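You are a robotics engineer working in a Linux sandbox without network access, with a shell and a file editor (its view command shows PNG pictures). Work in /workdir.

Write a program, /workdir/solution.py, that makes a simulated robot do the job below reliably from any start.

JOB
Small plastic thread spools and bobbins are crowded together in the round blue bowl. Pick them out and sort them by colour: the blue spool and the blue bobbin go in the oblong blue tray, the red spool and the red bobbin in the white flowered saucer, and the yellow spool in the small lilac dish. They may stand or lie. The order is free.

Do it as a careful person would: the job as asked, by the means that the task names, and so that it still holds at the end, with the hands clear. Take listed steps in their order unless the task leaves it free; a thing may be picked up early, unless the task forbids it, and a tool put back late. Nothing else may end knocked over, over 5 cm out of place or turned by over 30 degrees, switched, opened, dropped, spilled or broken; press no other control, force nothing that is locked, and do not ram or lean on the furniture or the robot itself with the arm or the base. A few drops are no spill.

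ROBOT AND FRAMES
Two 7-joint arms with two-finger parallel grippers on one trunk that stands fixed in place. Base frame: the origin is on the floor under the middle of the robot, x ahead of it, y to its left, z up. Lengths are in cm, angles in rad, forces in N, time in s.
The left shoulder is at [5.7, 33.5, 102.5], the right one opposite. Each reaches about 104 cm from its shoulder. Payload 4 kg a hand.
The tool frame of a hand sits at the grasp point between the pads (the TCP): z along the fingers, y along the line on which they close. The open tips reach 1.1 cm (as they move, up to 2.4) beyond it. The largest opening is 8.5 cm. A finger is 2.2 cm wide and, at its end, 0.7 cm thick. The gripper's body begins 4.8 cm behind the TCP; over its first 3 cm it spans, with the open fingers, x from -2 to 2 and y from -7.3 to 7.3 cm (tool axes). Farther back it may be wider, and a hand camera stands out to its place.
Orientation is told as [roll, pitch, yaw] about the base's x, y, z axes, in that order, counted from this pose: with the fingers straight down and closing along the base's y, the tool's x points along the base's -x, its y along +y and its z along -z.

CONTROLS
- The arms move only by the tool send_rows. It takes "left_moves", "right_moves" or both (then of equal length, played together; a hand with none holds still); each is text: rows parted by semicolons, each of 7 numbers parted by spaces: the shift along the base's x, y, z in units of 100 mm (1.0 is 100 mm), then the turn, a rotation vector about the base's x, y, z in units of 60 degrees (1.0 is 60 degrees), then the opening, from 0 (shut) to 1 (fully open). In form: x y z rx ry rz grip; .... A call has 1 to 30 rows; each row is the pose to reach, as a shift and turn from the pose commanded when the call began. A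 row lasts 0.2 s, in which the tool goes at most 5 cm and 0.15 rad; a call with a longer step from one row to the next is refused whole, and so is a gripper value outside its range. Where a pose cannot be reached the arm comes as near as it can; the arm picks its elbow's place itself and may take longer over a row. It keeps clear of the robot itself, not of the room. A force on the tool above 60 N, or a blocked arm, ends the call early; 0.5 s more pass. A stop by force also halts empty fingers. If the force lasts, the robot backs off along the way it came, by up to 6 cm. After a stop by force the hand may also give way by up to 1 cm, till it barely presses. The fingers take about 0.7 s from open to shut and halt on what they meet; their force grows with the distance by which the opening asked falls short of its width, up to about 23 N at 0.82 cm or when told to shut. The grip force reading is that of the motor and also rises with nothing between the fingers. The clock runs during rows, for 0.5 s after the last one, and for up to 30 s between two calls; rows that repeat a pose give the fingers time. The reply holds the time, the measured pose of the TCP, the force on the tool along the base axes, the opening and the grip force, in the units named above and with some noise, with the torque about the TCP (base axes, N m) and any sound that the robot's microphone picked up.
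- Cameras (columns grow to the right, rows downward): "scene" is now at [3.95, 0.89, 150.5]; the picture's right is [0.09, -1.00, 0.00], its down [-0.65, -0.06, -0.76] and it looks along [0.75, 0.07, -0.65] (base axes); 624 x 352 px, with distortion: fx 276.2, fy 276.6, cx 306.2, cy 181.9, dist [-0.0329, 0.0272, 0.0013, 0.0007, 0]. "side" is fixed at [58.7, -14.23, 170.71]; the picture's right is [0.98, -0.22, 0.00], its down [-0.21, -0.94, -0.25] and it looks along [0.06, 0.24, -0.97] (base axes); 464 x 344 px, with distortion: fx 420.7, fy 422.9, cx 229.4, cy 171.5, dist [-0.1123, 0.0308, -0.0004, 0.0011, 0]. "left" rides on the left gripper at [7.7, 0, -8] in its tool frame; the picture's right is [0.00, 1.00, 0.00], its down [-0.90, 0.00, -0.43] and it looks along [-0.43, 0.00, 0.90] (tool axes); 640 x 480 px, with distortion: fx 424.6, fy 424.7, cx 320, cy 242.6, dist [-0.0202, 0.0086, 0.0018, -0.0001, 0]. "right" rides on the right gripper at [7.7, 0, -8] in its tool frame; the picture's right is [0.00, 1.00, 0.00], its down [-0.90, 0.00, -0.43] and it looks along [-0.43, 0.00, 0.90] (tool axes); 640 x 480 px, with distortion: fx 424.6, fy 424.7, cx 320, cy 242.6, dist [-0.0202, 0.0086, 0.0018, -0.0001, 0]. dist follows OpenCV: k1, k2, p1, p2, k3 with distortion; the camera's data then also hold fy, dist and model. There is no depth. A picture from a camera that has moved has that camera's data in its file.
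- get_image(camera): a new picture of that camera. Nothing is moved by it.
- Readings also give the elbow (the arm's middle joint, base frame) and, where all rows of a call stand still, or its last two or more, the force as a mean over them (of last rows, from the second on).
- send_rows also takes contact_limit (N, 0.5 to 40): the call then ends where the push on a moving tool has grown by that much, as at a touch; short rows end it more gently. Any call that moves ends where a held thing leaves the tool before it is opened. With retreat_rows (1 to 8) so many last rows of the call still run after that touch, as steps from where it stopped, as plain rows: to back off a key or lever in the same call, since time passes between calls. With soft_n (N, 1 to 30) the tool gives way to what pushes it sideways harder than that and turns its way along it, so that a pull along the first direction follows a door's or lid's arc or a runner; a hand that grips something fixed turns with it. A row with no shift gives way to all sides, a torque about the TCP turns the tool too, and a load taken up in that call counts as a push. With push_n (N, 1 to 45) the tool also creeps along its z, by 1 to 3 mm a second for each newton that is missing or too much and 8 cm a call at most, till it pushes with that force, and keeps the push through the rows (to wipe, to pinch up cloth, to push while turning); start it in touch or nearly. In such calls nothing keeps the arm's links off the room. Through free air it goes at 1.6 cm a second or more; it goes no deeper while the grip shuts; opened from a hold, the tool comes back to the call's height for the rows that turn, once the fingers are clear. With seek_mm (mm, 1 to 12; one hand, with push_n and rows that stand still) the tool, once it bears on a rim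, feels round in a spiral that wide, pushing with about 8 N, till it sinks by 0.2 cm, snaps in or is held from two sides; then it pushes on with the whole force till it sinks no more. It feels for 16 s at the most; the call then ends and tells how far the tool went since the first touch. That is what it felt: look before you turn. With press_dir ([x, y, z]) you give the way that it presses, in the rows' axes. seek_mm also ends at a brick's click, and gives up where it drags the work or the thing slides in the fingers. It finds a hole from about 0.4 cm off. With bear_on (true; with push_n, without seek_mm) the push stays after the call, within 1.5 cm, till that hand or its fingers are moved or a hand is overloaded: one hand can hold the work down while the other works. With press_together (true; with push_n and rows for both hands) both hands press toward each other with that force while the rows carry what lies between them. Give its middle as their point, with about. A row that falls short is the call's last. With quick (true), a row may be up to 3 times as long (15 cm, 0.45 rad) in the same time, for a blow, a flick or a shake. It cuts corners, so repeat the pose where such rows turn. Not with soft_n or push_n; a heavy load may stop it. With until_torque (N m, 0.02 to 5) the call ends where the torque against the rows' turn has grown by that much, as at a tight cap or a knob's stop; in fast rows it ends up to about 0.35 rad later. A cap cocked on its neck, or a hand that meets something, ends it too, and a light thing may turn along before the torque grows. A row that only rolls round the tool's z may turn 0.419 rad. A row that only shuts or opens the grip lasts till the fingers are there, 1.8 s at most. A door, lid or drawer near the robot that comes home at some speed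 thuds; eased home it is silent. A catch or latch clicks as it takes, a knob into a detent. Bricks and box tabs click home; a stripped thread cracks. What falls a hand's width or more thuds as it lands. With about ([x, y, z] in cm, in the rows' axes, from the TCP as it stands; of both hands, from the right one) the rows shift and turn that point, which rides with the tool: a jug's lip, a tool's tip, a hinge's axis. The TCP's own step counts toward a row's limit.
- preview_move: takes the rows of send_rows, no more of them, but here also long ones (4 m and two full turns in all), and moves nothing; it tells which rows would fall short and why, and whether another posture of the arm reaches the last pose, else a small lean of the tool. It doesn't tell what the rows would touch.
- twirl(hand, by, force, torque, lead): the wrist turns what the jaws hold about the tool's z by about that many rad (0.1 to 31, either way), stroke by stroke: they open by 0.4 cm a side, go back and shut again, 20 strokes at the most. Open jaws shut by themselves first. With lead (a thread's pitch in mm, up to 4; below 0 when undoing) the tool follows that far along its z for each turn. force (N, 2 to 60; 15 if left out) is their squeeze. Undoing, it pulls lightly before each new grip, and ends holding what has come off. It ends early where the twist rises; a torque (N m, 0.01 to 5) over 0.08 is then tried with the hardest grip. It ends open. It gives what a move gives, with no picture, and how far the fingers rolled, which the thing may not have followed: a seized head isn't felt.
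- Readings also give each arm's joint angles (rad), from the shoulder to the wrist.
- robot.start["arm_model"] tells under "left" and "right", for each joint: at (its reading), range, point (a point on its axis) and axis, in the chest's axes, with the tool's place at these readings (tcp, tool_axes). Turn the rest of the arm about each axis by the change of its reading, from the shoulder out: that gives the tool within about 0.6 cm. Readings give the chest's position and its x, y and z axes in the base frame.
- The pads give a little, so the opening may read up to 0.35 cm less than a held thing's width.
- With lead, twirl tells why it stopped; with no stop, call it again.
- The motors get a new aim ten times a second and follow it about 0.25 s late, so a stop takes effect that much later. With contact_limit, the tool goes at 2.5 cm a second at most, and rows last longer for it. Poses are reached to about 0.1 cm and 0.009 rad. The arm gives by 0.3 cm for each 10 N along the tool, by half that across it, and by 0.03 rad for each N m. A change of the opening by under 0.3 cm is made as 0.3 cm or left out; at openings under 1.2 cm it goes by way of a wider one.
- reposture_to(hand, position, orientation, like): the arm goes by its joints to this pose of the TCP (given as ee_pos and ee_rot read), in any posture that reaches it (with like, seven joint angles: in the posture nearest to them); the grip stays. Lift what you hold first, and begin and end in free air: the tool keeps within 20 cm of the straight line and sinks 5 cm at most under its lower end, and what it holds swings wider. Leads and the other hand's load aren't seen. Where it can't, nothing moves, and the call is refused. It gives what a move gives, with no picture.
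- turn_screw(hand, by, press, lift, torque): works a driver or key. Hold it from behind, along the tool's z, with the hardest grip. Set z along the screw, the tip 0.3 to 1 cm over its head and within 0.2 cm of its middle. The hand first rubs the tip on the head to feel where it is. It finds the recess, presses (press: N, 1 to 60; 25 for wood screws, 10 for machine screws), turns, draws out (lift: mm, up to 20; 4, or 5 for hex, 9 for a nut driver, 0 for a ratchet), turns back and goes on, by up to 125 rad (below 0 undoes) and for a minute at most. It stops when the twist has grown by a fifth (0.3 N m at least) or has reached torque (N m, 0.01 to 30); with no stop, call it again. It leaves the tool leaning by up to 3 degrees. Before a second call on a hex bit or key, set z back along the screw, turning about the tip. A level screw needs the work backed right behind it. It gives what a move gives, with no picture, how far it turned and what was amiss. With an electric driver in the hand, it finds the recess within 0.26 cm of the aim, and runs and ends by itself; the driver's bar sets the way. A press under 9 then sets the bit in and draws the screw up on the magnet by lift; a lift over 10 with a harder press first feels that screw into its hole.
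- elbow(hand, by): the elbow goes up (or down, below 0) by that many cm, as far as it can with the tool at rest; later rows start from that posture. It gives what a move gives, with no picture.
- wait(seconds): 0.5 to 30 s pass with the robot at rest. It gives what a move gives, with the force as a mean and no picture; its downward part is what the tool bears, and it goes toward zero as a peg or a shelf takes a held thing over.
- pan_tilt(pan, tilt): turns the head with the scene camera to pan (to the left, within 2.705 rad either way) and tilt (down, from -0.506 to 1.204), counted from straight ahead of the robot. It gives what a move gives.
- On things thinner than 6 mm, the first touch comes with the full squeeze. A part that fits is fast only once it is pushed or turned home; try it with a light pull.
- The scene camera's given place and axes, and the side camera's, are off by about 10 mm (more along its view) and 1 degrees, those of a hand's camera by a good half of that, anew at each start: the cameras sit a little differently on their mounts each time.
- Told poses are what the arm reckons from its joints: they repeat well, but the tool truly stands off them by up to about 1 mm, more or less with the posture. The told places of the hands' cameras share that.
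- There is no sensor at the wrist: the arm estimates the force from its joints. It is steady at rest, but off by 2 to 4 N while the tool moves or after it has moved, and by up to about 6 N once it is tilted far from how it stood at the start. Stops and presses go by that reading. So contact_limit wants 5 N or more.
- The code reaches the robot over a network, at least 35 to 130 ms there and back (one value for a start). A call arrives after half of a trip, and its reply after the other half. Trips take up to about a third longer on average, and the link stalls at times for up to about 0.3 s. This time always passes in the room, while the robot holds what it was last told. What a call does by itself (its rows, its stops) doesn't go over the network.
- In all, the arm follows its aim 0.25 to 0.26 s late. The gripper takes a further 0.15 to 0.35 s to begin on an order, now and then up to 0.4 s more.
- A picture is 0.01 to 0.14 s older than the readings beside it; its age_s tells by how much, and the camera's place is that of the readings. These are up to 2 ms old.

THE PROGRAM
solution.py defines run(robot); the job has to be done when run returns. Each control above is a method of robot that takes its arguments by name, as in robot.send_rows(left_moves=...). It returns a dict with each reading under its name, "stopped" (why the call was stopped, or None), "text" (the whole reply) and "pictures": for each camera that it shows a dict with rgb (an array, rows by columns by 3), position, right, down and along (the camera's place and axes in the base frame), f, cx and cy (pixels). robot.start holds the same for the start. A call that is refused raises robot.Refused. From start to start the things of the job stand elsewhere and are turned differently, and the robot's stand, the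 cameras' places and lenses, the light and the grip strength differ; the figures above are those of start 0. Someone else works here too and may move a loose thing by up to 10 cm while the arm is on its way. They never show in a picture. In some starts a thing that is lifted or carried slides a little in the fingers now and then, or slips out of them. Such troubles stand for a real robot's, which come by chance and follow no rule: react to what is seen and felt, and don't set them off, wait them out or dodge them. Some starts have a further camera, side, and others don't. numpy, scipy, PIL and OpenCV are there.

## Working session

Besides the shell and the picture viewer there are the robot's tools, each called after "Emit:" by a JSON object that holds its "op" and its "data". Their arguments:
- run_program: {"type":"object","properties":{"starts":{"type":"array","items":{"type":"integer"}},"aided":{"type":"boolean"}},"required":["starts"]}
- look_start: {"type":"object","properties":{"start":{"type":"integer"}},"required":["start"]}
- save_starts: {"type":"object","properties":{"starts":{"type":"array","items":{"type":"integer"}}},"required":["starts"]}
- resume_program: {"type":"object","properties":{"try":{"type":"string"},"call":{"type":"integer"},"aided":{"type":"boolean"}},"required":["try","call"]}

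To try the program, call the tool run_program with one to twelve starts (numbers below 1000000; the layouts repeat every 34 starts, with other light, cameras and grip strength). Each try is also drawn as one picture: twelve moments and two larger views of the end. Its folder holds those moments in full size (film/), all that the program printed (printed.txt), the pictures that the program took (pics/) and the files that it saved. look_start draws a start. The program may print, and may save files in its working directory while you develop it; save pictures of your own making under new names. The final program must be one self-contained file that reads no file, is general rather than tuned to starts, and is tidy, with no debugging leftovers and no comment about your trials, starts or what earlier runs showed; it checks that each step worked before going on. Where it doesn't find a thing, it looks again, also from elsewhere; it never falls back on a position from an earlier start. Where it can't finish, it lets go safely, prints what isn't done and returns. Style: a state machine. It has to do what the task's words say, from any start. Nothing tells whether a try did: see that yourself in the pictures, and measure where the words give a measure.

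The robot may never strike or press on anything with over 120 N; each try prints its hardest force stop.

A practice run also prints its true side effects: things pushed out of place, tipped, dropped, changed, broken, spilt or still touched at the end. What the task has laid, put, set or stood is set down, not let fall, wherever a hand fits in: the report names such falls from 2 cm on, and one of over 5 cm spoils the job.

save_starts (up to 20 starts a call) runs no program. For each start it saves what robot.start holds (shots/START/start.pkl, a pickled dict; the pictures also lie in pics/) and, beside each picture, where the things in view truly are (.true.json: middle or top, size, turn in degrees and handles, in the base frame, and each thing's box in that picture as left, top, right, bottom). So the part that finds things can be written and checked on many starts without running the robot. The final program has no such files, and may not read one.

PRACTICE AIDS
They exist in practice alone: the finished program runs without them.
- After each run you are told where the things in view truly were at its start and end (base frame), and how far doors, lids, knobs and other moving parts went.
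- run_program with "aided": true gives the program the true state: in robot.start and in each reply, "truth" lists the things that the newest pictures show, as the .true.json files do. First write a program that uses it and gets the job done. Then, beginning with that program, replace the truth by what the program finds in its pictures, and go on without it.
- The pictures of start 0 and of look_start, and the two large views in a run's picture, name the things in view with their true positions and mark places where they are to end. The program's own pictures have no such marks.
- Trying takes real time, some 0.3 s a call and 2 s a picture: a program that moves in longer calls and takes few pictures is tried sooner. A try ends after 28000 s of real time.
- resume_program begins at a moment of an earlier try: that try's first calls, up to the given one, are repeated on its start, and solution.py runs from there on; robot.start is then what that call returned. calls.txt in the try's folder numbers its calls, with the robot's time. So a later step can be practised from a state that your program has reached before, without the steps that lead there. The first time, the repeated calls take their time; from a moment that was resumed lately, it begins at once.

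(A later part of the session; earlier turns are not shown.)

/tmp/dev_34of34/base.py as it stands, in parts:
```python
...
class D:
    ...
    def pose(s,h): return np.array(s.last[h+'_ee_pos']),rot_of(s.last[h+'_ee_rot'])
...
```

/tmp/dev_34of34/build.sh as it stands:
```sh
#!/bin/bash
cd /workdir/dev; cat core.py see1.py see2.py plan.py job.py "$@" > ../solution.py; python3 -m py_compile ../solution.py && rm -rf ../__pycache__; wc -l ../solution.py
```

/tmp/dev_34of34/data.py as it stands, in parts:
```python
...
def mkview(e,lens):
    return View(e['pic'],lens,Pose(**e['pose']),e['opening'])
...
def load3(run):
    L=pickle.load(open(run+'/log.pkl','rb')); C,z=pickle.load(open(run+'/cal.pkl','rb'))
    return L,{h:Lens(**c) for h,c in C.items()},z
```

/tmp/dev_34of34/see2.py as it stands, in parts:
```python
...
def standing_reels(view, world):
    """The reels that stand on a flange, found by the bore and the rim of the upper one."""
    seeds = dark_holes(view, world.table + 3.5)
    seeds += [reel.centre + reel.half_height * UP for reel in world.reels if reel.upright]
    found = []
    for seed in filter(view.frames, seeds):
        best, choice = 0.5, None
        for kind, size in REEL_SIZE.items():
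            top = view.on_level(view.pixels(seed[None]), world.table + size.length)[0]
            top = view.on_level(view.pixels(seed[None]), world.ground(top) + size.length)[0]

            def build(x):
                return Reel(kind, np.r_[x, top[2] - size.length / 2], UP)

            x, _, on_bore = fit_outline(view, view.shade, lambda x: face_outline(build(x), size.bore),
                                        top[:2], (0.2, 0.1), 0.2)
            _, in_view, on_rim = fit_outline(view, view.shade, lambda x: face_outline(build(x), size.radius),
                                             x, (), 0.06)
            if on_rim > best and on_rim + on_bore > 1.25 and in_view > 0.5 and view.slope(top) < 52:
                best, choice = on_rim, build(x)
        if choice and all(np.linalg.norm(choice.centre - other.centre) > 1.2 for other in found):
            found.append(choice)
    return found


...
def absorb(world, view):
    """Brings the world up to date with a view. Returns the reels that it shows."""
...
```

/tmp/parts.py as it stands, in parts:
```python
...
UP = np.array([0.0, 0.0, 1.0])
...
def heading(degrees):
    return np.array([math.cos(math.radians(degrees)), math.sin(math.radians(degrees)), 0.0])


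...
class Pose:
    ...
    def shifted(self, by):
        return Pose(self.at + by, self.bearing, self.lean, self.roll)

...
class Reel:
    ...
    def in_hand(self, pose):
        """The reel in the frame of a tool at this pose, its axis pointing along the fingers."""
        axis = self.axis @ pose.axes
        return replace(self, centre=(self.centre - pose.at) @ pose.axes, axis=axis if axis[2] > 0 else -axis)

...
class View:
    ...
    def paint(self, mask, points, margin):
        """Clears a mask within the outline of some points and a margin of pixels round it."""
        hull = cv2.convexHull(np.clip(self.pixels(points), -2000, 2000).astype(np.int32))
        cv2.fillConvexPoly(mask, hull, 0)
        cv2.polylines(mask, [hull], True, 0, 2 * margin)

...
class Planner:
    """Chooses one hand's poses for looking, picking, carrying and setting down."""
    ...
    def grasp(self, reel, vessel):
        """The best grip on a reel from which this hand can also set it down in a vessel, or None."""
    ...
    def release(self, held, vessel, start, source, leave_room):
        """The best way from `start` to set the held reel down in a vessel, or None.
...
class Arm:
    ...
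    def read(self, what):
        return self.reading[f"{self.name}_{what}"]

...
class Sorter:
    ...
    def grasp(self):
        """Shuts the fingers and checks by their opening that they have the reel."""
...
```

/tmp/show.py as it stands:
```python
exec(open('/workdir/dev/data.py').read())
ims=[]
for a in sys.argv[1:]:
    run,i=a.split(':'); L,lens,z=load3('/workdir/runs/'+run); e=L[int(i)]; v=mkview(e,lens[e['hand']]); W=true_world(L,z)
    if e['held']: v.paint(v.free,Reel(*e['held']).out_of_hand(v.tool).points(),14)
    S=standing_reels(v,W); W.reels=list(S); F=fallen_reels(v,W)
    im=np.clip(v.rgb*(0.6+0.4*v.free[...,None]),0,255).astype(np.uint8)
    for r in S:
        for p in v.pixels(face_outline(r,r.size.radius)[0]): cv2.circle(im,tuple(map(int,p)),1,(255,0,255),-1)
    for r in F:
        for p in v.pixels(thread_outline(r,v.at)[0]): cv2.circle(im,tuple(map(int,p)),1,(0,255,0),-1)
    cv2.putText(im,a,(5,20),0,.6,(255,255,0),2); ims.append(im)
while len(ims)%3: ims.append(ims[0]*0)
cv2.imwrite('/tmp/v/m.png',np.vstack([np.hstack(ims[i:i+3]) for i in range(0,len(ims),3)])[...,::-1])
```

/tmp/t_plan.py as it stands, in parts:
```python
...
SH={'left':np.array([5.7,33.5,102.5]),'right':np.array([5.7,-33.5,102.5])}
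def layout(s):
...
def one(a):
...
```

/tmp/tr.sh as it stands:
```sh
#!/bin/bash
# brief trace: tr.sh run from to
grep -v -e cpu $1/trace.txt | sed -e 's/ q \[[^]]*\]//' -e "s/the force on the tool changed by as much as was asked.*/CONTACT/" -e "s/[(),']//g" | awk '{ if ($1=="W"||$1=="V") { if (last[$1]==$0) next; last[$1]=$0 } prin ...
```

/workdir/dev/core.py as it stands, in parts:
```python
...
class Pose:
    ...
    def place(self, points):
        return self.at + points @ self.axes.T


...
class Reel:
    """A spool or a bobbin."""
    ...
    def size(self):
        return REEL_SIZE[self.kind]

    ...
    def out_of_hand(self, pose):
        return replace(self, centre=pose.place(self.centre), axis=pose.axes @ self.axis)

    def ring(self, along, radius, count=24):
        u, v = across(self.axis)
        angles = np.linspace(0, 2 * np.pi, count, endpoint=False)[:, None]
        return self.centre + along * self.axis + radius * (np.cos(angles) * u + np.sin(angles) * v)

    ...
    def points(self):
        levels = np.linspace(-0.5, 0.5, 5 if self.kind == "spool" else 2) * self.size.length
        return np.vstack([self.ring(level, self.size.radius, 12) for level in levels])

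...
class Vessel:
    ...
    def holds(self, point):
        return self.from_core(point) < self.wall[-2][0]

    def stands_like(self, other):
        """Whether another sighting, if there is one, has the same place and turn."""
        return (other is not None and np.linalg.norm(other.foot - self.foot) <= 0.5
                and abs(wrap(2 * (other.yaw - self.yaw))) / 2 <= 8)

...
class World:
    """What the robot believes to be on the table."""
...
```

View /tmp/v/m.png

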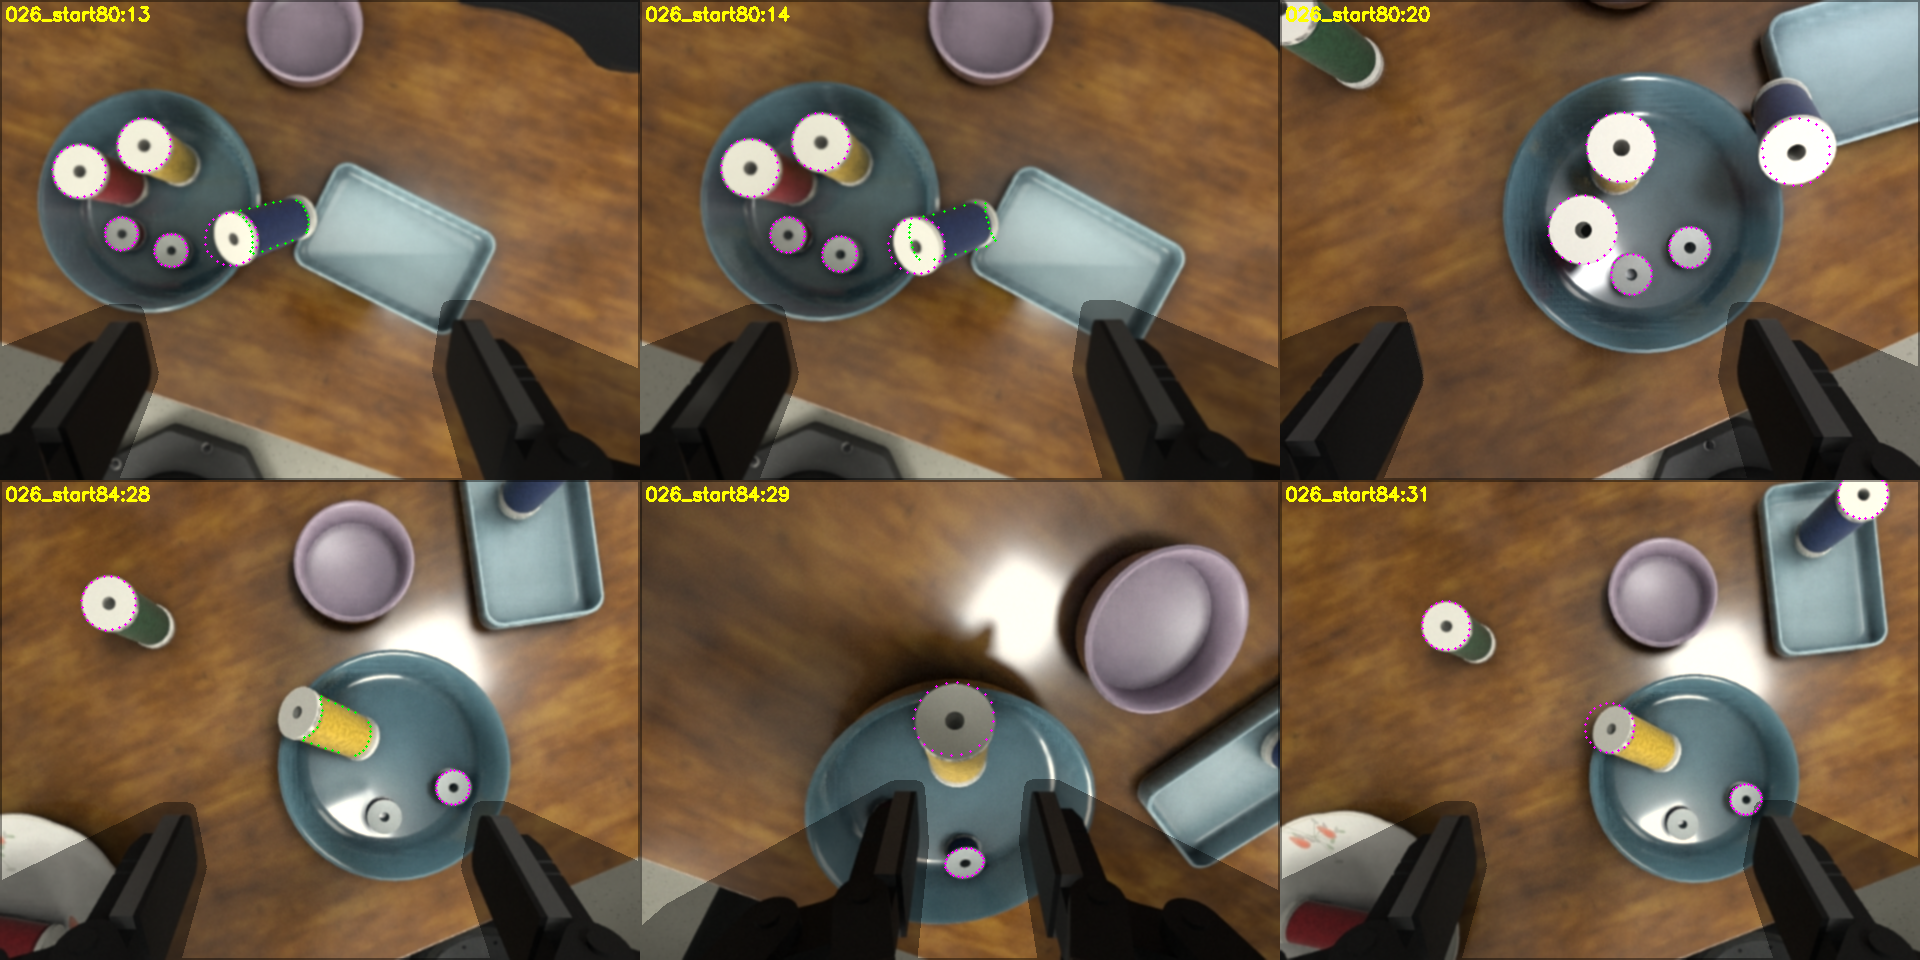

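```bash
cd /workdir; python3 - <<'E'
def rep(p,a,b):
    s=open(p).read(); assert s.count(a)==1,a; open(p,'w').write(s.replace(a,b))
rep('/workdir/dev/core.py','''    def stands_like(self, other):
''','''    def cuts_through(self, reel):
        """Whether the rim would run through a reel that stood at its place."""
        inside = self.holds(reel.ring(0, reel.size.radius - 0.4))
        return inside.any() and not inside.all()

    def stands_like(self, other):
''')
rep('/workdir/dev/see2.py','''            found.append(choice)
    return found
''','''            found.append(choice)
    return [reel for reel in found if not any(vessel.cuts_through(reel) for vessel in world.vessels.values())]
''')
rep('/workdir/dev/see2.py','''    """The reels that stand on a flange, found by the bore and the rim of the upper one."""
''','''    """The reels that stand on a flange, found by the bore and the rim of the upper one.

    One that seems to stand in a vessel's wall really leans on it, and is left out.
    """
''')
E
cat > /tmp/replay.py <<'E'
exec(open('/workdir/dev/data.py').read())
run,a,b,col=sys.argv[1],int(sys.argv[2]),int(sys.argv[3]),sys.argv[4]
L,lens,z=load3('/workdir/runs/'+run); W=World(z); k={'blue':0,'red':1,'yellow':2}[col]
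for i,e in enumerate(L[:b]):
    if 12<i<a-1: continue
    v=mkview(e,lens[e['hand']])
    if e['held']: v.paint(v.free,Reel(*e['held']).out_of_hand(v.tool).points(),14)
    sh=absorb(W,v)
    if i>=a: print(i,e['tag'],[(id(r)%9973,r in sh,r.colour,r.centre.round(1).tolist(),r.axis.round(2).tolist()) for r in W.reels if r.kind=='spool' and r.colour in(col,None)])
E
export OMP_NUM_THREADS=1; python3 /tmp/replay.py 026_start80 13 32 blue & python3 /tmp/replay.py 026_start84 27 46 yellow > /tmp/r84.txt; wait; cat /tmp/r84.txt
```

```text
13 recover [(6946, True, 'blue', [74.8, -7.5, 77.8], [-0.44, 0.51, 0.74])]
14 approach [(6946, True, 'blue', [74.8, -7.7, 77.8], [-0.44, 0.51, 0.74])]
15 approach [(6946, True, 'blue', [74.8, -7.6, 77.8], [-0.44, 0.5, 0.74])]
16 approach [(6946, True, 'blue', [74.9, -7.6, 77.8], [-0.44, 0.5, 0.74])]
17 approach [(6946, True, 'blue', [74.9, -7.6, 77.8], [-0.44, 0.51, 0.74])]
18 approach [(6946, True, 'blue', [74.9, -7.7, 77.8], [-0.43, 0.51, 0.74])]
19 approach [(6946, True, 'blue', [74.7, -7.5, 77.8], [-0.44, 0.5, 0.74])]
20 approach [(6946, False, 'blue', [74.7, -7.5, 77.8], [-0.44, 0.5, 0.74])]
21 hover [(6946, False, 'blue', [74.7, -7.5, 77.8], [-0.44, 0.5, 0.74])]
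22 lift [(6946, False, 'blue', [74.7, -7.5, 77.8], [-0.44, 0.5, 0.74])]
23 carry [(6946, False, 'blue', [74.7, -7.5, 77.8], [-0.44, 0.5, 0.74])]
24 verify [(6946, False, 'blue', [74.7, -7.5, 77.8], [-0.44, 0.5, 0.74]), (6498, True, None, [80.0, 29.3, 78.3], [0.0, 0.0, 1.0])]
25 approach [(6946, False, 'blue', [74.7, -7.5, 77.8], [-0.44, 0.5, 0.74]), (6498, False, None, [80.0, 29.3, 78.3], [0.0, 0.0, 1.0])]
26 hover [(6946, False, 'blue', [74.7, -7.5, 77.8], [-0.44, 0.5, 0.74]), (6498, False, None, [80.0, 29.3, 78.3], [0.0, 0.0, 1.0])]
27 lift [(6946, False, 'blue', [74.7, -7.5, 77.8], [-0.44, 0.5, 0.74]), (6498, False, None, [80.0, 29.3, 78.3], [0.0, 0.0, 1.0])]
28 recover [(6946, True, 'blue', [74.5, -7.8, 77.8], [-0.48, 0.46, 0.74]), (6498, False, None, [80.0, 29.3, 78.3], [0.0, 0.0, 1.0])]
29 inspect [(6498, False, None, [80.0, 29.3, 78.3], [0.0, 0.0, 1.0]), (6730, True, 'blue', [74.6, -6.9, 78.2], [-0.44, 0.5, 0.74])]
30 approach [(6498, False, None, [80.0, 29.3, 78.3], [0.0, 0.0, 1.0]), (6730, False, 'blue', [74.6, -6.9, 78.2], [-0.44, 0.5, 0.74])]
31 hover [(6498, False, None, [80.0, 29.3, 78.3], [0.0, 0.0, 1.0]), (6730, False, 'blue', [74.6, -6.9, 78.2], [-0.44, 0.5, 0.74])]
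27 recover [(4152, True, 'yellow', [67.5, 7.1, 78.2], [0.49, 0.45, 0.74])]
28 approach [(4152, True, 'yellow', [67.5, 7.1, 78.2], [-0.49, -0.46, -0.74])]
29 hover [(4152, False, 'yellow', [67.5, 7.1, 78.2], [-0.49, -0.46, -0.74])]
30 inspect [(4152, False, 'yellow', [67.5, 7.1, 78.2], [-0.49, -0.46, -0.74])]
31 approach [(4152, True, 'yellow', [67.4, 7.1, 78.2], [-0.49, -0.45, -0.74])]
32 hover [(4152, False, 'yellow', [67.4, 7.1, 78.2], [-0.49, -0.45, -0.74])]
33 approach [(4152, False, 'yellow', [67.4, 7.1, 78.2], [-0.49, -0.45, -0.74])]
34 hover [(4152, False, 'yellow', [67.4, 7.1, 78.2], [-0.49, -0.45, -0.74])]
35 approach [(4152, False, 'yellow', [67.4, 7.1, 78.2], [-0.49, -0.45, -0.74])]
36 hover [(4152, False, 'yellow', [67.4, 7.1, 78.2], [-0.49, -0.45, -0.74])]
37 approach [(4152, True, 'yellow', [67.6, 7.2, 78.2], [-0.49, -0.45, -0.74])]
38 hover [(4152, False, 'yellow', [67.6, 7.2, 78.2], [-0.49, -0.45, -0.74])]
39 approach [(4152, True, 'yellow', [67.6, 7.2, 78.2], [0.5, 0.44, 0.74])]
40 hover [(4152, False, 'yellow', [67.6, 7.2, 78.2], [0.5, 0.44, 0.74])]
41 inspect [(4152, False, 'yellow', [67.6, 7.2, 78.2], [0.5, 0.44, 0.74])]
42 inspect [(4152, True, 'yellow', [67.5, 7.2, 78.2], [-0.46, -0.49, -0.74])]
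43 approach [(4152, True, 'yellow', [67.8, 7.3, 78.2], [-0.49, -0.46, -0.74])]
44 hover [(4152, True, 'yellow', [67.7, 7.3, 78.2], [0.5, 0.44, 0.74])]
45 lift [(4152, False, 'yellow', [67.7, 7.3, 78.2], [0.5, 0.44, 0.74])]
```

```bash
cd /workdir; dev/build.sh devlog.py drop.py; awk 'length>110' dev/core.py dev/see?.py dev/plan.py dev/job.py
```

```text
1559 ../solution.py
```

Emit:
{"op": "run_program", "data": {"starts": [80,84,87,88,89,90,91,93], "aided": true}}

```text
start 80: the program ran to its end; ended at 323 s after 154 calls; force stops 0; side effects: none; picture: runs/027_start80/film.png
truly, at the start (base frame, cm): thread spool middle [74.4, -2.9, 78.1], turned -90.0 degrees; bobbin tray top [76.0, -14.7, 75.2], turned 172.0 degrees; thread spool middle [74.4, 2.5, 78.1], turned -90.0 degrees; pin saucer top [80.1, 27.8, 75.6], turned -10.0 degrees; thread spool middle [76.7, -0.2, 78.1], turned -90.0 degrees; lilac dish top [87.0, -5.2, 75.4], turned -90.0 degrees; wound bobbin middle [71.5, -1.8, 76.0], turned -90.0 degrees; wound bobbin middle [71.5, 1.4, 76.0], turned -90.0 degrees
truly, at the end (base frame, cm): thread spool middle [75.6, -16.0, 76.6], turned -32.0 degrees; bobbin tray top [76.1, -14.7, 75.2], turned 172.0 degrees; thread spool middle [80.0, 29.6, 78.4], turned -28.0 degrees; pin saucer top [80.1, 27.8, 75.6], turned -10.0 degrees; thread spool middle [87.1, -5.2, 78.1], turned -64.0 degrees; lilac dish top [87.1, -5.2, 75.4], turned -90.0 degrees; wound bobbin middle [76.4, -11.6, 76.0], turned -35.0 degrees; wound bobbin middle [78.7, 26.3, 76.2], turned -33.0 degrees; flowered saucer middle [80.1, 27.8, 76.4], turned -10.0 degrees
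drop ('spool', 'blue') 0.54
drop ('spool', 'yellow') 0.1
All five are sorted.

start 84: the program ran to its end; ended at 395 s after 147 calls; force stops 0; side effects: none; picture: runs/027_start84/film.png
truly, at the start (base frame, cm): thread spool middle [64.4, 2.1, 78.1], turned -90.0 degrees; bobbin tray top [73.3, -8.4, 75.2], turned 75.0 degrees; thread spool middle [64.4, 7.5, 78.1], turned -90.0 degrees; pin saucer top [63.3, 28.9, 75.6], turned -104.0 degrees; thread spool middle [66.7, 4.8, 78.1], turned -90.0 degrees; lilac dish top [75.5, 2.1, 75.4], turned -78.0 degrees; wound bobbin middle [61.5, 3.2, 76.0], turned -90.0 degrees; wound bobbin middle [61.5, 6.4, 76.0], turned -90.0 degrees; flowered saucer middle [63.3, 28.9, 76.4], turned -104.0 degrees; bobbin tray middle [73.3, -8.4, 75.8], turned 75.0 degrees; button bowl middle [64.0, 4.8, 76.7], turned -90.0 degrees; thread spool middle [77.5, 14.8, 77.7], turned -90.0 degrees; lilac dish middle [75.5, 2.1, 76.1], turned -78.0 degrees
truly, at the end (base frame, cm): thread spool middle [75.4, -9.1, 78.1], turned -139.0 degrees; bobbin tray top [73.3, -8.4, 75.2], turned 75.0 degrees; thread spool middle [63.2, 30.1, 77.0], turned -49.0 degrees; pin saucer top [63.4, 28.9, 75.6], turned -104.0 degrees; thread spool middle [75.0, 2.1, 78.1], turned -135.0 degrees; lilac dish top [75.5, 2.1, 75.4], turned -78.0 degrees; wound bobbin middle [70.8, -7.7, 76.0], turned -168.0 degrees; wound bobbin middle [64.8, 27.6, 76.2], turned -94.0 degrees; flowered saucer middle [63.4, 28.9, 76.4], turned -104.0 degrees
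drop ('spool', 'red') 0.0
drop ('spool', 'yellow') 0.0
All five are sorted.

start 87: the program ran to its end; ended at 321 s after 150 calls; force stops 0; side effects: none; picture: runs/027_start87/film.png
truly, at the start (base frame, cm): thread spool middle [69.4, -2.9, 78.1], turned -90.0 degrees; bobbin tray top [76.5, -16.6, 75.2], turned 164.0 degrees; thread spool middle [69.4, 2.5, 78.1], turned -90.0 degrees; pin saucer top [76.6, 28.0, 75.6], turned 11.0 degrees; thread spool middle [71.7, -0.2, 78.1], turned -90.0 degrees; lilac dish top [82.0, -5.2, 75.4], turned -90.0 degrees; wound bobbin middle [66.5, -1.8, 76.0], turned -90.0 degrees; wound bobbin middle [66.5, 1.4, 76.0], turned -90.0 degrees; button bowl middle [69.0, -0.2, 76.7], turned -90.0 degrees; flowered saucer middle [76.6, 28.0, 76.4], turned 11.0 degrees; bobbin tray middle [76.5, -16.6, 75.8], turned 164.0 degrees; thread spool middle [82.5, 9.8, 77.7], turned -90.0 degrees
truly, at the end (base frame, cm): thread spool middle [75.9, -18.8, 78.1], turned -147.0 degrees; bobbin tray top [76.5, -16.6, 75.2], turned 164.0 degrees; thread spool middle [76.7, 29.8, 78.4], turned -25.0 degrees; pin saucer top [76.6, 28.0, 75.6], turned 11.0 degrees; thread spool middle [82.1, -5.3, 78.1], turned -70.0 degrees; lilac dish top [82.0, -5.2, 75.4], turned -90.0 degrees; wound bobbin middle [77.3, -14.4, 76.0], turned -83.0 degrees; wound bobbin middle [75.2, 26.5, 76.2], turned 33.0 degrees; flowered saucer middle [76.6, 28.0, 76.4], turned 11.0 degrees
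drop ('bobbin', 'red') 0.0
drop ('bobbin', 'blue') 0.19
All five are sorted.

start 88: the program ran to its end; ended at 314 s after 146 calls; force stops 0; side effects: none; picture: runs/027_start88/film.png
truly, at the start (base frame, cm): thread spool middle [69.4, -2.9, 78.1], turned -90.0 degrees; bobbin tray top [71.8, -22.8, 75.2], turned -120.0 degrees; thread spool middle [69.4, 2.5, 78.1], turned -90.0 degrees; pin saucer top [69.9, 22.1, 75.6], turned 96.0 degrees; thread spool middle [71.7, -0.2, 78.1], turned -90.0 degrees; lilac dish top [82.0, -5.2, 75.4], turned -90.0 degrees; wound bobbin middle [66.5, -1.8, 76.0], turned -90.0 degrees; wound bobbin middle [66.5, 1.4, 76.0], turned -90.0 degrees; flowered saucer middle [69.9, 22.1, 76.4], turned 96.0 degrees; button bowl middle [69.0, -0.2, 76.7], turned -90.0 degrees; thread spool middle [82.5, 9.8, 77.7], turned -90.0 degrees; bobbin tray middle [71.8, -22.8, 75.8], turned -120.0 degrees
truly, at the end (base frame, cm): thread spool middle [72.9, -23.6, 76.6], turned -37.0 degrees; bobbin tray top [71.9, -22.8, 75.2], turned -120.0 degrees; thread spool middle [69.8, 23.9, 78.4], turned -31.0 degrees; pin saucer top [69.8, 22.1, 75.6], turned 96.0 degrees; thread spool middle [82.1, -5.3, 78.1], turned -70.0 degrees; lilac dish top [82.0, -5.2, 75.4], turned -90.0 degrees; wound bobbin middle [69.2, -21.4, 76.0], turned -153.0 degrees; wound bobbin middle [69.7, 19.8, 76.2], turned 117.0 degrees; flowered saucer middle [69.8, 22.1, 76.4], turned 96.0 degrees; bobbin tray middle [71.9, -22.8, 75.8], turned -120.0 degrees
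drop ('spool', 'blue') 0.68
drop ('bobbin', 'red') 0.29
All five are sorted.

start 89: the program ran to its end; ended at 303 s after 143 calls; force stops 0; side effects: none; picture: runs/027_start89/film.png
truly, at the start (base frame, cm): thread spool middle [74.4, -2.9, 78.1], turned -90.0 degrees; bobbin tray top [79.0, -20.0, 75.2], turned -151.0 degrees; thread spool middle [74.4, 2.5, 78.1], turned -90.0 degrees; pin saucer top [80.2, 23.4, 75.6], turned -86.0 degrees; thread spool middle [76.7, -0.2, 78.1], turned -90.0 degrees; lilac dish top [87.4, -5.8, 75.4], turned 178.0 degrees; wound bobbin middle [71.5, -1.8, 76.0], turned -90.0 degrees; wound bobbin middle [71.5, 1.4, 76.0], turned -90.0 degrees; bobbin tray middle [79.0, -20.0, 75.8], turned -151.0 degrees; button bowl middle [74.0, -0.2, 76.7], turned -90.0 degrees
truly, at the end (base frame, cm): thread spool middle [79.4, -21.1, 76.6], turned -113.0 degrees; bobbin tray top [78.8, -19.5, 75.2], turned -154.0 degrees; thread spool middle [80.1, 25.3, 78.4], turned -35.0 degrees; pin saucer top [80.2, 23.4, 75.6], turned -86.0 degrees; thread spool middle [87.6, -5.9, 76.8], turned -116.0 degrees; lilac dish top [87.6, -5.9, 75.4], turned 178.0 degrees; wound bobbin middle [77.8, -17.4, 76.0], turned -45.0 degrees; wound bobbin middle [78.7, 22.2, 76.2], turned 28.0 degrees
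drop ('spool', 'blue') 0.75
drop ('spool', 'yellow') 0.0
All five are sorted.

start 90: the program ran to its end; ended at 298 s after 150 calls; force stops 0; side effects: none; picture: runs/027_start90/film.png
truly, at the start (base frame, cm): thread spool middle [74.4, -2.9, 78.1], turned -90.0 degrees; bobbin tray top [74.5, -19.8, 75.2], turned -88.0 degrees; thread spool middle [74.4, 2.5, 78.1], turned -90.0 degrees; pin saucer top [76.3, 22.9, 75.6], turned 179.0 degrees; thread spool middle [76.7, -0.2, 78.1], turned -90.0 degrees; lilac dish top [87.0, -5.2, 75.4], turned -90.0 degrees; wound bobbin middle [71.5, -1.8, 76.0], turned -90.0 degrees; wound bobbin middle [71.5, 1.4, 76.0], turned -90.0 degrees; flowered saucer middle [76.3, 22.9, 76.4], turned 179.0 degrees; button bowl middle [74.0, -0.2, 76.7], turned -90.0 degrees; bobbin tray middle [74.5, -19.8, 75.8], turned -88.0 degrees; thread spool middle [87.5, 9.8, 77.7], turned -90.0 degrees
truly, at the end (base frame, cm): thread spool middle [72.4, -20.2, 78.1], turned -140.0 degrees; bobbin tray top [74.5, -19.8, 75.2], turned -88.0 degrees; thread spool middle [75.6, 22.9, 76.9], turned -83.0 degrees; pin saucer top [76.3, 22.9, 75.6], turned 179.0 degrees; thread spool middle [87.1, -5.3, 78.1], turned -71.0 degrees; lilac dish top [87.0, -5.2, 75.4], turned -90.0 degrees; wound bobbin middle [77.8, -19.8, 76.0], turned -135.0 degrees; wound bobbin middle [78.1, 21.3, 76.6], turned -177.0 degrees; flowered saucer middle [76.3, 22.9, 76.4], turned 179.0 degrees; bobbin tray middle [74.5, -19.8, 75.8], turned -88.0 degrees
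drop ('spool', 'red') 0.62
drop ('bobbin', 'blue') 0.29
All five are sorted.

start 91: the program ran to its end; ended at 277 s after 130 calls; force stops 0; side effects: none; picture: runs/027_start91/film.png
truly, at the start (base frame, cm): thread spool middle [74.4, -2.9, 78.1], turned -90.0 degrees; bobbin tray top [79.7, -21.3, 75.2], turned 45.0 degrees; thread spool middle [74.4, 2.5, 78.1], turned -90.0 degrees; pin saucer top [74.1, 19.6, 75.6], turned -74.0 degrees; thread spool middle [76.7, -0.2, 78.1], turned -90.0 degrees; lilac dish top [87.0, -5.2, 75.4], turned -90.0 degrees; wound bobbin middle [71.5, -1.8, 76.0], turned -90.0 degrees; wound bobbin middle [71.5, 1.4, 76.0], turned -90.0 degrees; flowered saucer middle [74.1, 19.6, 76.4], turned -74.0 degrees; button bowl middle [74.0, -0.2, 76.7], turned -90.0 degrees; bobbin tray middle [79.7, -21.3, 75.8], turned 45.0 degrees; thread spool middle [87.5, 9.8, 77.7], turned -90.0 degrees
truly, at the end (base frame, cm): thread spool middle [81.3, -23.0, 78.1], turned -143.0 degrees; bobbin tray top [79.7, -21.3, 75.2], turned 45.0 degrees; thread spool middle [74.1, 21.4, 78.4], turned -40.0 degrees; pin saucer top [74.1, 19.6, 75.6], turned -74.0 degrees; thread spool middle [78.0, 0.8, 78.2], turned -112.0 degrees; lilac dish top [87.0, -5.2, 75.4], turned -90.0 degrees; wound bobbin middle [78.1, -19.8, 76.0], turned -163.0 degrees; wound bobbin middle [74.2, 17.6, 76.2], turned -115.0 degrees; flowered saucer middle [74.1, 19.6, 76.4], turned -74.0 degrees
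drop ('spool', 'yellow') 0.0
drop ('bobbin', 'blue') 0.15
Not done: the yellow spool is not seen in the dish.

start 93: the program ran to its end; ended at 319 s after 150 calls; force stops 0; side effects: none; picture: runs/027_start93/film.png
truly, at the start (base frame, cm): thread spool middle [64.4, -2.9, 78.1], turned -90.0 degrees; bobbin tray top [65.8, -26.0, 75.2], turned 21.0 degrees; thread spool middle [64.4, 2.5, 78.1], turned -90.0 degrees; pin saucer top [65.0, 19.9, 75.6], turned -16.0 degrees; thread spool middle [66.7, -0.2, 78.1], turned -90.0 degrees; lilac dish top [77.0, -5.2, 75.4], turned -90.0 degrees; wound bobbin middle [61.5, -1.8, 76.0], turned -90.0 degrees; wound bobbin middle [61.5, 1.4, 76.0], turned -90.0 degrees; flowered saucer middle [65.0, 19.9, 76.4], turned -16.0 degrees; button bowl middle [64.0, -0.2, 76.7], turned -90.0 degrees; bobbin tray middle [65.8, -26.0, 75.8], turned 21.0 degrees; thread spool middle [77.5, 9.8, 77.7], turned -90.0 degrees; lint roller middle [85.0, 37.0, 77.6], turned -87.0 degrees
truly, at the end (base frame, cm): thread spool middle [66.7, -27.9, 78.1], turned -154.0 degrees; bobbin tray top [65.8, -26.0, 75.2], turned 21.0 degrees; thread spool middle [65.2, 21.8, 78.4], turned -32.0 degrees; pin saucer top [65.0, 19.9, 75.6], turned -16.0 degrees; thread spool middle [77.1, -5.2, 78.1], turned -68.0 degrees; lilac dish top [77.0, -5.2, 75.4], turned -90.0 degrees; wound bobbin middle [64.9, -23.7, 76.0], turned -179.0 degrees; wound bobbin middle [65.1, 18.0, 76.2], turned -118.0 degrees; bobbin tray middle [65.8, -26.0, 75.8], turned 21.0 degrees; flowered saucer middle [65.0, 19.9, 76.4], turned -16.0 degrees
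drop ('bobbin', 'red') 0.4
drop ('bobbin', 'blue') 0.05
All five are sorted.
```

```bash
cd /workdir; /tmp/tr.sh runs/027_start91 1 1000 260 | awk '/DROP/{f=1} f' | grep -E "^[a-zD]|pic| W | G " | cut -c1-260 | head -16; python3 /tmp/show.py 027_start91:23 027_start91:24 027_start91:25; echo; /tmp/tr.sh runs/027_start84 1 1000 200 | awk '/DROP.*yellow/{f=1} f' | head -40;  grep -B3 -E "cpu (1[0-9]|[2-9][0-9])\." runs/027_start*/trace.txt | grep -E "cpu" 
```

```text
DROP Jobkind=spool colour=yellow vessel=dish t=0.00
recover spool yellow dish right
    pic 23
      W b red [71.6 1.3 76.0] | b None [71.5 -1.9 76.0] | s green [87.5 9.7 77.7] | s blue [81.3 -23.1 77.9] | s red [74.2 21.3 78.3] | s yellow [78.2 0.7 78.3] ax[-0.67 0.06 -0.74]
choose spool yellow dish right
approach bobbin red saucer left
    pic 24
      W b red [71.6 1.3 76.0] | b None [71.6 -1.9 76.0] | s green [87.5 9.7 77.7] | s blue [81.3 -23.1 77.9] | s red [74.2 21.3 78.3] | s yellow [78.2 0.6 78.3] ax[-0.67 0.06 -0.74]
hover bobbin red saucer left
    pic 25
      W b red [71.6 1.3 76.0] | b None [71.6 -1.9 76.0] | s green [87.5 9.7 77.7] | s blue [81.3 -23.1 77.9] | s red [74.2 21.3 78.3] | s yellow [78.2 0.7 78.3] ax[-0.67 0.07 -0.74]
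      G [71.59  1.55 78.16] b-60 l10 r0 o2.6 c0.30
descend bobbin red saucer left
grasp bobbin red saucer left
lift bobbin red saucer left
    pic 26

DROP Jobkind=spool colour=yellow vessel=dish t=0.00
      R [75.25 -9.11 80.3 ] b19 l10 o3.9 c0.80
      H [-0.28 -0.    1.86] [-0.26  0.    0.97] {yellow: 3404}
recover spool yellow dish left
    158.6 send left pos [63.34 6.35 91.38] open 8.53 F [0.6 -0.7 0.3]  
    pic 22
      W s green [77.6 14.8 77.6] | s blue [75.4 -9.0 77.8] | b None [61.8 1.4 75.9] | b None [60.4 6.5 75.9] | s red [61.9 4.5 76.5] ax[-0.76 -0.65 0.0] | s yellow [68.2 5.5 78.2] ax[-0.67 -0.01 -0.74
      V bowl [64.04 4.77 74.87] 0 | saucer [63.4 28.93 74.87] 0 | dish [75.63 2.03 74.87] 0 | tray [73.26 -8.57 74.87] 165
choose spool yellow dish left
    174.1 send left pos [48.01 42.05 103.01] open 8.53 F [0.6 -1.2 0.8]  
approach spool yellow dish right
    178.2 send right pos [65.2 3.67 89.84] open 8.53 F [-2.4 0.1 -2.6]  
    pic 23
      W s green [77.6 14.8 77.6] | s blue [75.4 -9.0 77.8] | b None [61.7 1.4 75.9] | b None [60.3 6.5 75.9] | s red [61.8 4.6 76.5] ax[-0.75 -0.66 0.0]
      V bowl [64.02 4.81 74.87] 0 | saucer [63.4 28.93 74.87] 0 | dish [75.57 2.08 74.87] 0 | tray [73.26 -8.57 74.87] 165
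choose spool yellow dish right
search spool yellow dish right
    190.4 send right pos [62.08 1.71 94.35] open 8.53 F [-2.1 -1.0 -2.2]  
    pic 24
      W s green [77.6 14.8 77.6] | s blue [75.5 -9.2 77.8] | b None [61.7 1.4 75.9] | b None [60.4 6.5 75.9] | s red [61.9 4.6 76.5] ax[-0.76 -0.65 0.0] | s yellow [68.2 5.5 78.2] ax[-0.67 -0.01 -0.74
      V bowl [64.03 4.81 74.87] 0 | saucer [63.4 28.93 74.87] 0 | dish [75.58 2.07 74.87] 0 | tray [73.31 -8.52 74.87] 165
choose spool yellow dish right
approach spool yellow dish right
    204.6 send right pos [65.09 3.63 92.4] open 8.53 F [-2.2 -0.9 -0.6]  
    pic 25
      W s green [77.6 14.8 77.6] | s blue [75.5 -9.2 77.8] | b None [61.8 1.5 75.9] | b None [60.4 6.5 75.9] | s red [61.9 4.6 76.5] ax[-0.75 -0.66 0.0] | s yellow [68.1 5.6 78.2] ax[-0.67 -0.01 -0.74
      V bowl [64.04 4.82 74.87] 0 | saucer [63.4 28.93 74.87] 0 | dish [75.56 2.11 74.87] 0 | tray [73.36 -8.59 74.87] 165
hover spool yellow dish right
    209.1 send right pos [67.31 5.29 84.35] open 3.6 F [-2.2 -0.6 -0.2]  
    pic 26
      W s green [77.6 14.8 77.6] | s blue [75.5 -9.2 77.8] | b None [61.8 1.5 75.9] | b red [60.3 6.5 75.9] | s red [61.9 4.6 76.5] ax[-0.75 -0.66 0.0] | s yellow [68.1 5.6 78.2] ax[-0.67 -0.01 -0.74]
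      G [67.35  5.29 79.43] b8 l5 r7 o3.6 c0.49
descend spool yellow dish right
    212.0 send right pos [67.37 5.36 79.37] open 3.6 F [-1.7 0.7 -0.5]  
grasp spool yellow dish right
    213.7 send right pos [67.34 5.36 79.46] open 2.65 F [-1.9 0.2 -0.3]  
      H [0.7  0.   1.36] [-0.73  0.    0.69] {yellow: 40}
lift spool yellow dish right
    215.3 send right pos [67.35 5.29 83.58] open 2.65 F [-0.7 1.3 -1.8]  
    pic 27
runs/027_start84/trace.txt-      cpu 1.0
runs/027_start84/trace.txt:      cpu 10.9
runs/027_start84/trace.txt-      cpu 1.8
runs/027_start84/trace.txt:      cpu 10.5
runs/027_start84/trace.txt-      cpu 1.7
runs/027_start84/trace.txt:      cpu 10.9
runs/027_start84/trace.txt-      cpu 0.3
runs/027_start84/trace.txt:      cpu 16.9
runs/027_start84/trace.txt-      cpu 0.5
runs/027_start84/trace.txt:      cpu 12.4
runs/027_start84/trace.txt:      cpu 11.1
```

View /tmp/v/m.png

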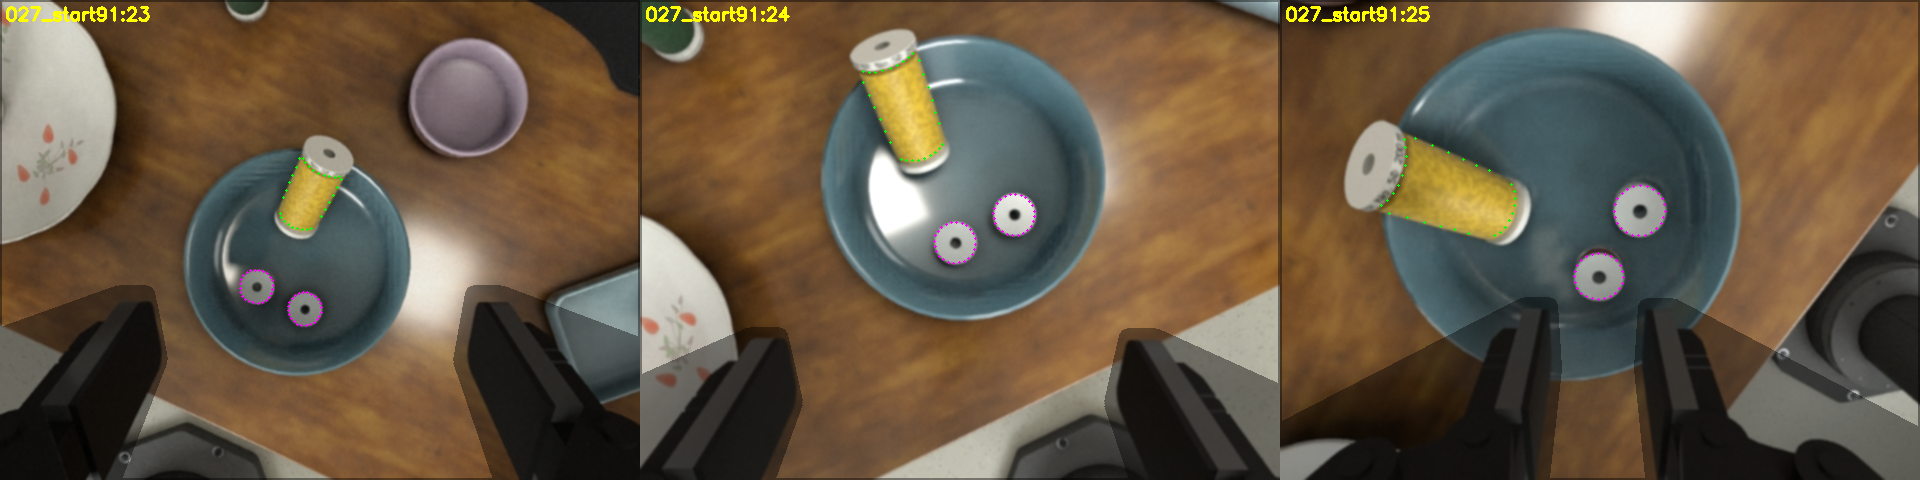

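```bash
cd /workdir; cat > /tmp/t_cover.py <<'E'
exec(open('/tmp/t_plan.py').read().split("def one(a)")[0])
def case(a):
    s,vn,kind,pitch,az=a; W,R=layout(s); b=W.vessels['bowl']; W.reels=W.reels[-1:]
    ax=heading(az)*math.cos(math.radians(pitch))+UP*math.sin(math.radians(pitch))
    r=Reel(kind,b.foot,ax); r.centre=np.r_[(b.foot+heading(az)*{48:4.1,33:3.2,17:2.3,0:1.0}[pitch])[:2],b.floor+r.half_height]; W.reels.append(r)
    V=W.vessels[vn]; o=[]; t=time.process_time()
    for h,sh in SH.items():
        P=Planner(W,sh); g=P.grasp(r,V)
        if g: o.append((g.clearance<=.1,g.cost+.1*np.linalg.norm(V.foot-sh),h,P,g))
    t=time.process_time()-t
    if not o: return f'{a} NONE {t:.0f}s'
    _,_,h,P,g=min(o,key=lambda x:x[:2]); W.reels.remove(r); held=r.in_hand(g.pose); rel=P.release(held,V,g.pose.shifted(4*UP),g.pose.at,False)
    out=held.out_of_hand(rel.pose)
    return f'{a} {h} gclr {g.clearance:.2f} lean {g.pose.lean} rclr {rel.clearance:.2f} rlean {rel.pose.lean:.0f} pitch {math.degrees(math.asin(min(1,abs(out.axis[2])))):.0f} {t:.0f}s'
if __name__=='__main__':
    C=eval(sys.argv[1])
    with Pool(2) as p:
        for l in p.imap(case,C): print(l,flush=True)
E
export OMP_NUM_THREADS=1 OPENBLAS_NUM_THREADS=1; time python3 /tmp/t_cover.py "[(s,'dish','spool',p,az) for s in (7,23) for p in (48,33,0) for az in range(0,360 if p else 180,30)]"
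```

```text
(7, 'dish', 'spool', 48, 0) NONE 0s
(7, 'dish', 'spool', 48, 30) left gclr -0.23 lean 10 rclr 0.35 rlean 48 pitch 90 0s
(7, 'dish', 'spool', 48, 60) NONE 0s
(7, 'dish', 'spool', 48, 90) right gclr 0.05 lean 0 rclr 0.37 rlean 40 pitch 90 2s
(7, 'dish', 'spool', 48, 120) right gclr 0.40 lean 0 rclr 0.35 rlean 42 pitch 90 2s
(7, 'dish', 'spool', 48, 150) right gclr 0.62 lean 5 rclr -0.26 rlean 41 pitch 12 2s
(7, 'dish', 'spool', 48, 180) right gclr 0.62 lean 5 rclr -0.26 rlean 41 pitch 12 3s
(7, 'dish', 'spool', 48, 210) right gclr 0.60 lean 0 rclr -0.26 rlean 36 pitch 12 3s
(7, 'dish', 'spool', 48, 240) right gclr 0.62 lean 5 rclr -0.26 rlean 41 pitch 12 1s
(7, 'dish', 'spool', 48, 270) right gclr 0.05 lean 0 rclr 0.37 rlean 40 pitch 90 2s
(7, 'dish', 'spool', 48, 300) right gclr 0.05 lean 0 rclr 0.37 rlean 40 pitch 90 0s
(7, 'dish', 'spool', 48, 330) right gclr 0.05 lean 5 rclr 0.35 rlean 45 pitch 90 0s
(7, 'dish', 'spool', 33, 0) NONE 0s
(7, 'dish', 'spool', 33, 30) NONE 0s
(7, 'dish', 'spool', 33, 60) NONE 0s
(7, 'dish', 'spool', 33, 90) left gclr 0.54 lean 15 rclr -0.26 rlean 50 pitch 2 1s
(7, 'dish', 'spool', 33, 120) left gclr 0.74 lean 15 rclr -0.26 rlean 50 pitch 2 2s
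(7, 'dish', 'spool', 33, 150) right gclr 0.77 lean 10 rclr -0.26 rlean 31 pitch 12 1s
(7, 'dish', 'spool', 33, 180) right gclr 0.75 lean 5 rclr -0.26 rlean 26 pitch 12 2s
(7, 'dish', 'spool', 33, 210) right gclr 0.75 lean 5 rclr -0.26 rlean 26 pitch 12 2s
(7, 'dish', 'spool', 33, 240) right gclr 0.75 lean 5 rclr -0.26 rlean 26 pitch 12 1s
(7, 'dish', 'spool', 33, 270) right gclr 0.94 lean 20 rclr -0.26 rlean 41 pitch 12 2s
(7, 'dish', 'spool', 33, 300) NONE 0s
(7, 'dish', 'spool', 33, 330) NONE 0s
(7, 'dish', 'spool', 0, 0) right gclr 1.65 lean 10 rclr -0.26 rlean 22 pitch 12 1s
(7, 'dish', 'spool', 0, 30) right gclr 1.65 lean 10 rclr -0.26 rlean 22 pitch 12 1s
(7, 'dish', 'spool', 0, 60) right gclr 1.65 lean 10 rclr -0.26 rlean 22 pitch 12 1s
(7, 'dish', 'spool', 0, 90) right gclr 1.45 lean 10 rclr -0.26 rlean 22 pitch 12 1s
(7, 'dish', 'spool', 0, 120) right gclr 1.00 lean 10 rclr -0.26 rlean 22 pitch 12 1s
(7, 'dish', 'spool', 0, 150) right gclr 1.51 lean 10 rclr -0.26 rlean 22 pitch 12 1s
(23, 'dish', 'spool', 48, 0) NONE 0s
(23, 'dish', 'spool', 48, 30) NONE 0s
(23, 'dish', 'spool', 48, 60) left gclr 0.05 lean 0 rclr 0.37 rlean 40 pitch 90 0s
(23, 'dish', 'spool', 48, 90) left gclr 0.05 lean 0 rclr 0.37 rlean 40 pitch 90 1s
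(23, 'dish', 'spool', 48, 120) left gclr 0.62 lean 10 rclr -0.26 rlean 46 pitch 12 2s
(23, 'dish', 'spool', 48, 150) left gclr 0.62 lean 5 rclr -0.26 rlean 41 pitch 12 3s
(23, 'dish', 'spool', 48, 180) right gclr 0.62 lean 5 rclr -0.26 rlean 41 pitch 12 2s
(23, 'dish', 'spool', 48, 210) right gclr 0.62 lean 5 rclr -0.26 rlean 41 pitch 12 2s
(23, 'dish', 'spool', 48, 240) right gclr 0.62 lean 10 rclr -0.26 rlean 46 pitch 12 1s
(23, 'dish', 'spool', 48, 270) right gclr 0.05 lean 0 rclr 0.37 rlean 40 pitch 90 1s
(23, 'dish', 'spool', 48, 300) right gclr 0.05 lean 0 rclr 0.37 rlean 40 pitch 90 0s
(23, 'dish', 'spool', 48, 330) NONE 0s
(23, 'dish', 'spool', 33, 0) NONE 0s
(23, 'dish', 'spool', 33, 30) NONE 0s
(23, 'dish', 'spool', 33, 60) NONE 0s
(23, 'dish', 'spool', 33, 90) left gclr 0.85 lean 25 rclr -0.26 rlean 46 pitch 12 1s
(23, 'dish', 'spool', 33, 120) left gclr 0.77 lean 10 rclr -0.26 rlean 43 pitch 0 2s
(23, 'dish', 'spool', 33, 150) left gclr 0.77 lean 10 rclr -0.26 rlean 43 pitch 0 1s
(23, 'dish', 'spool', 33, 180) right gclr 0.77 lean 10 rclr -0.26 rlean 31 pitch 12 2s
(23, 'dish', 'spool', 33, 210) right gclr 0.75 lean 5 rclr -0.26 rlean 50 pitch 12 1s
(23, 'dish', 'spool', 33, 240) right gclr 0.77 lean 10 rclr -0.26 rlean 31 pitch 12 2s
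(23, 'dish', 'spool', 33, 270) right gclr 0.85 lean 25 rclr -0.26 rlean 46 pitch 12 1s
(23, 'dish', 'spool', 33, 300) NONE 0s
(23, 'dish', 'spool', 33, 330) NONE 0s
(23, 'dish', 'spool', 0, 0) right gclr 1.79 lean 20 rclr -0.26 rlean 32 pitch 12 1s
(23, 'dish', 'spool', 0, 30) right gclr 1.79 lean 20 rclr -0.26 rlean 32 pitch 12 0s
(23, 'dish', 'spool', 0, 60) right gclr 1.79 lean 20 rclr -0.26 rlean 32 pitch 12 0s
(23, 'dish', 'spool', 0, 90) right gclr 1.27 lean 30 rclr -0.26 rlean 42 pitch 12 1s
(23, 'dish', 'spool', 0, 120) left gclr 1.04 lean 25 rclr -0.26 rlean 37 pitch 12 0s
(23, 'dish', 'spool', 0, 150) right gclr 1.22 lean 20 rclr -0.26 rlean 32 pitch 12 1s
real	0m31.051s
user	1m0.312s
sys	0m0.083s
```

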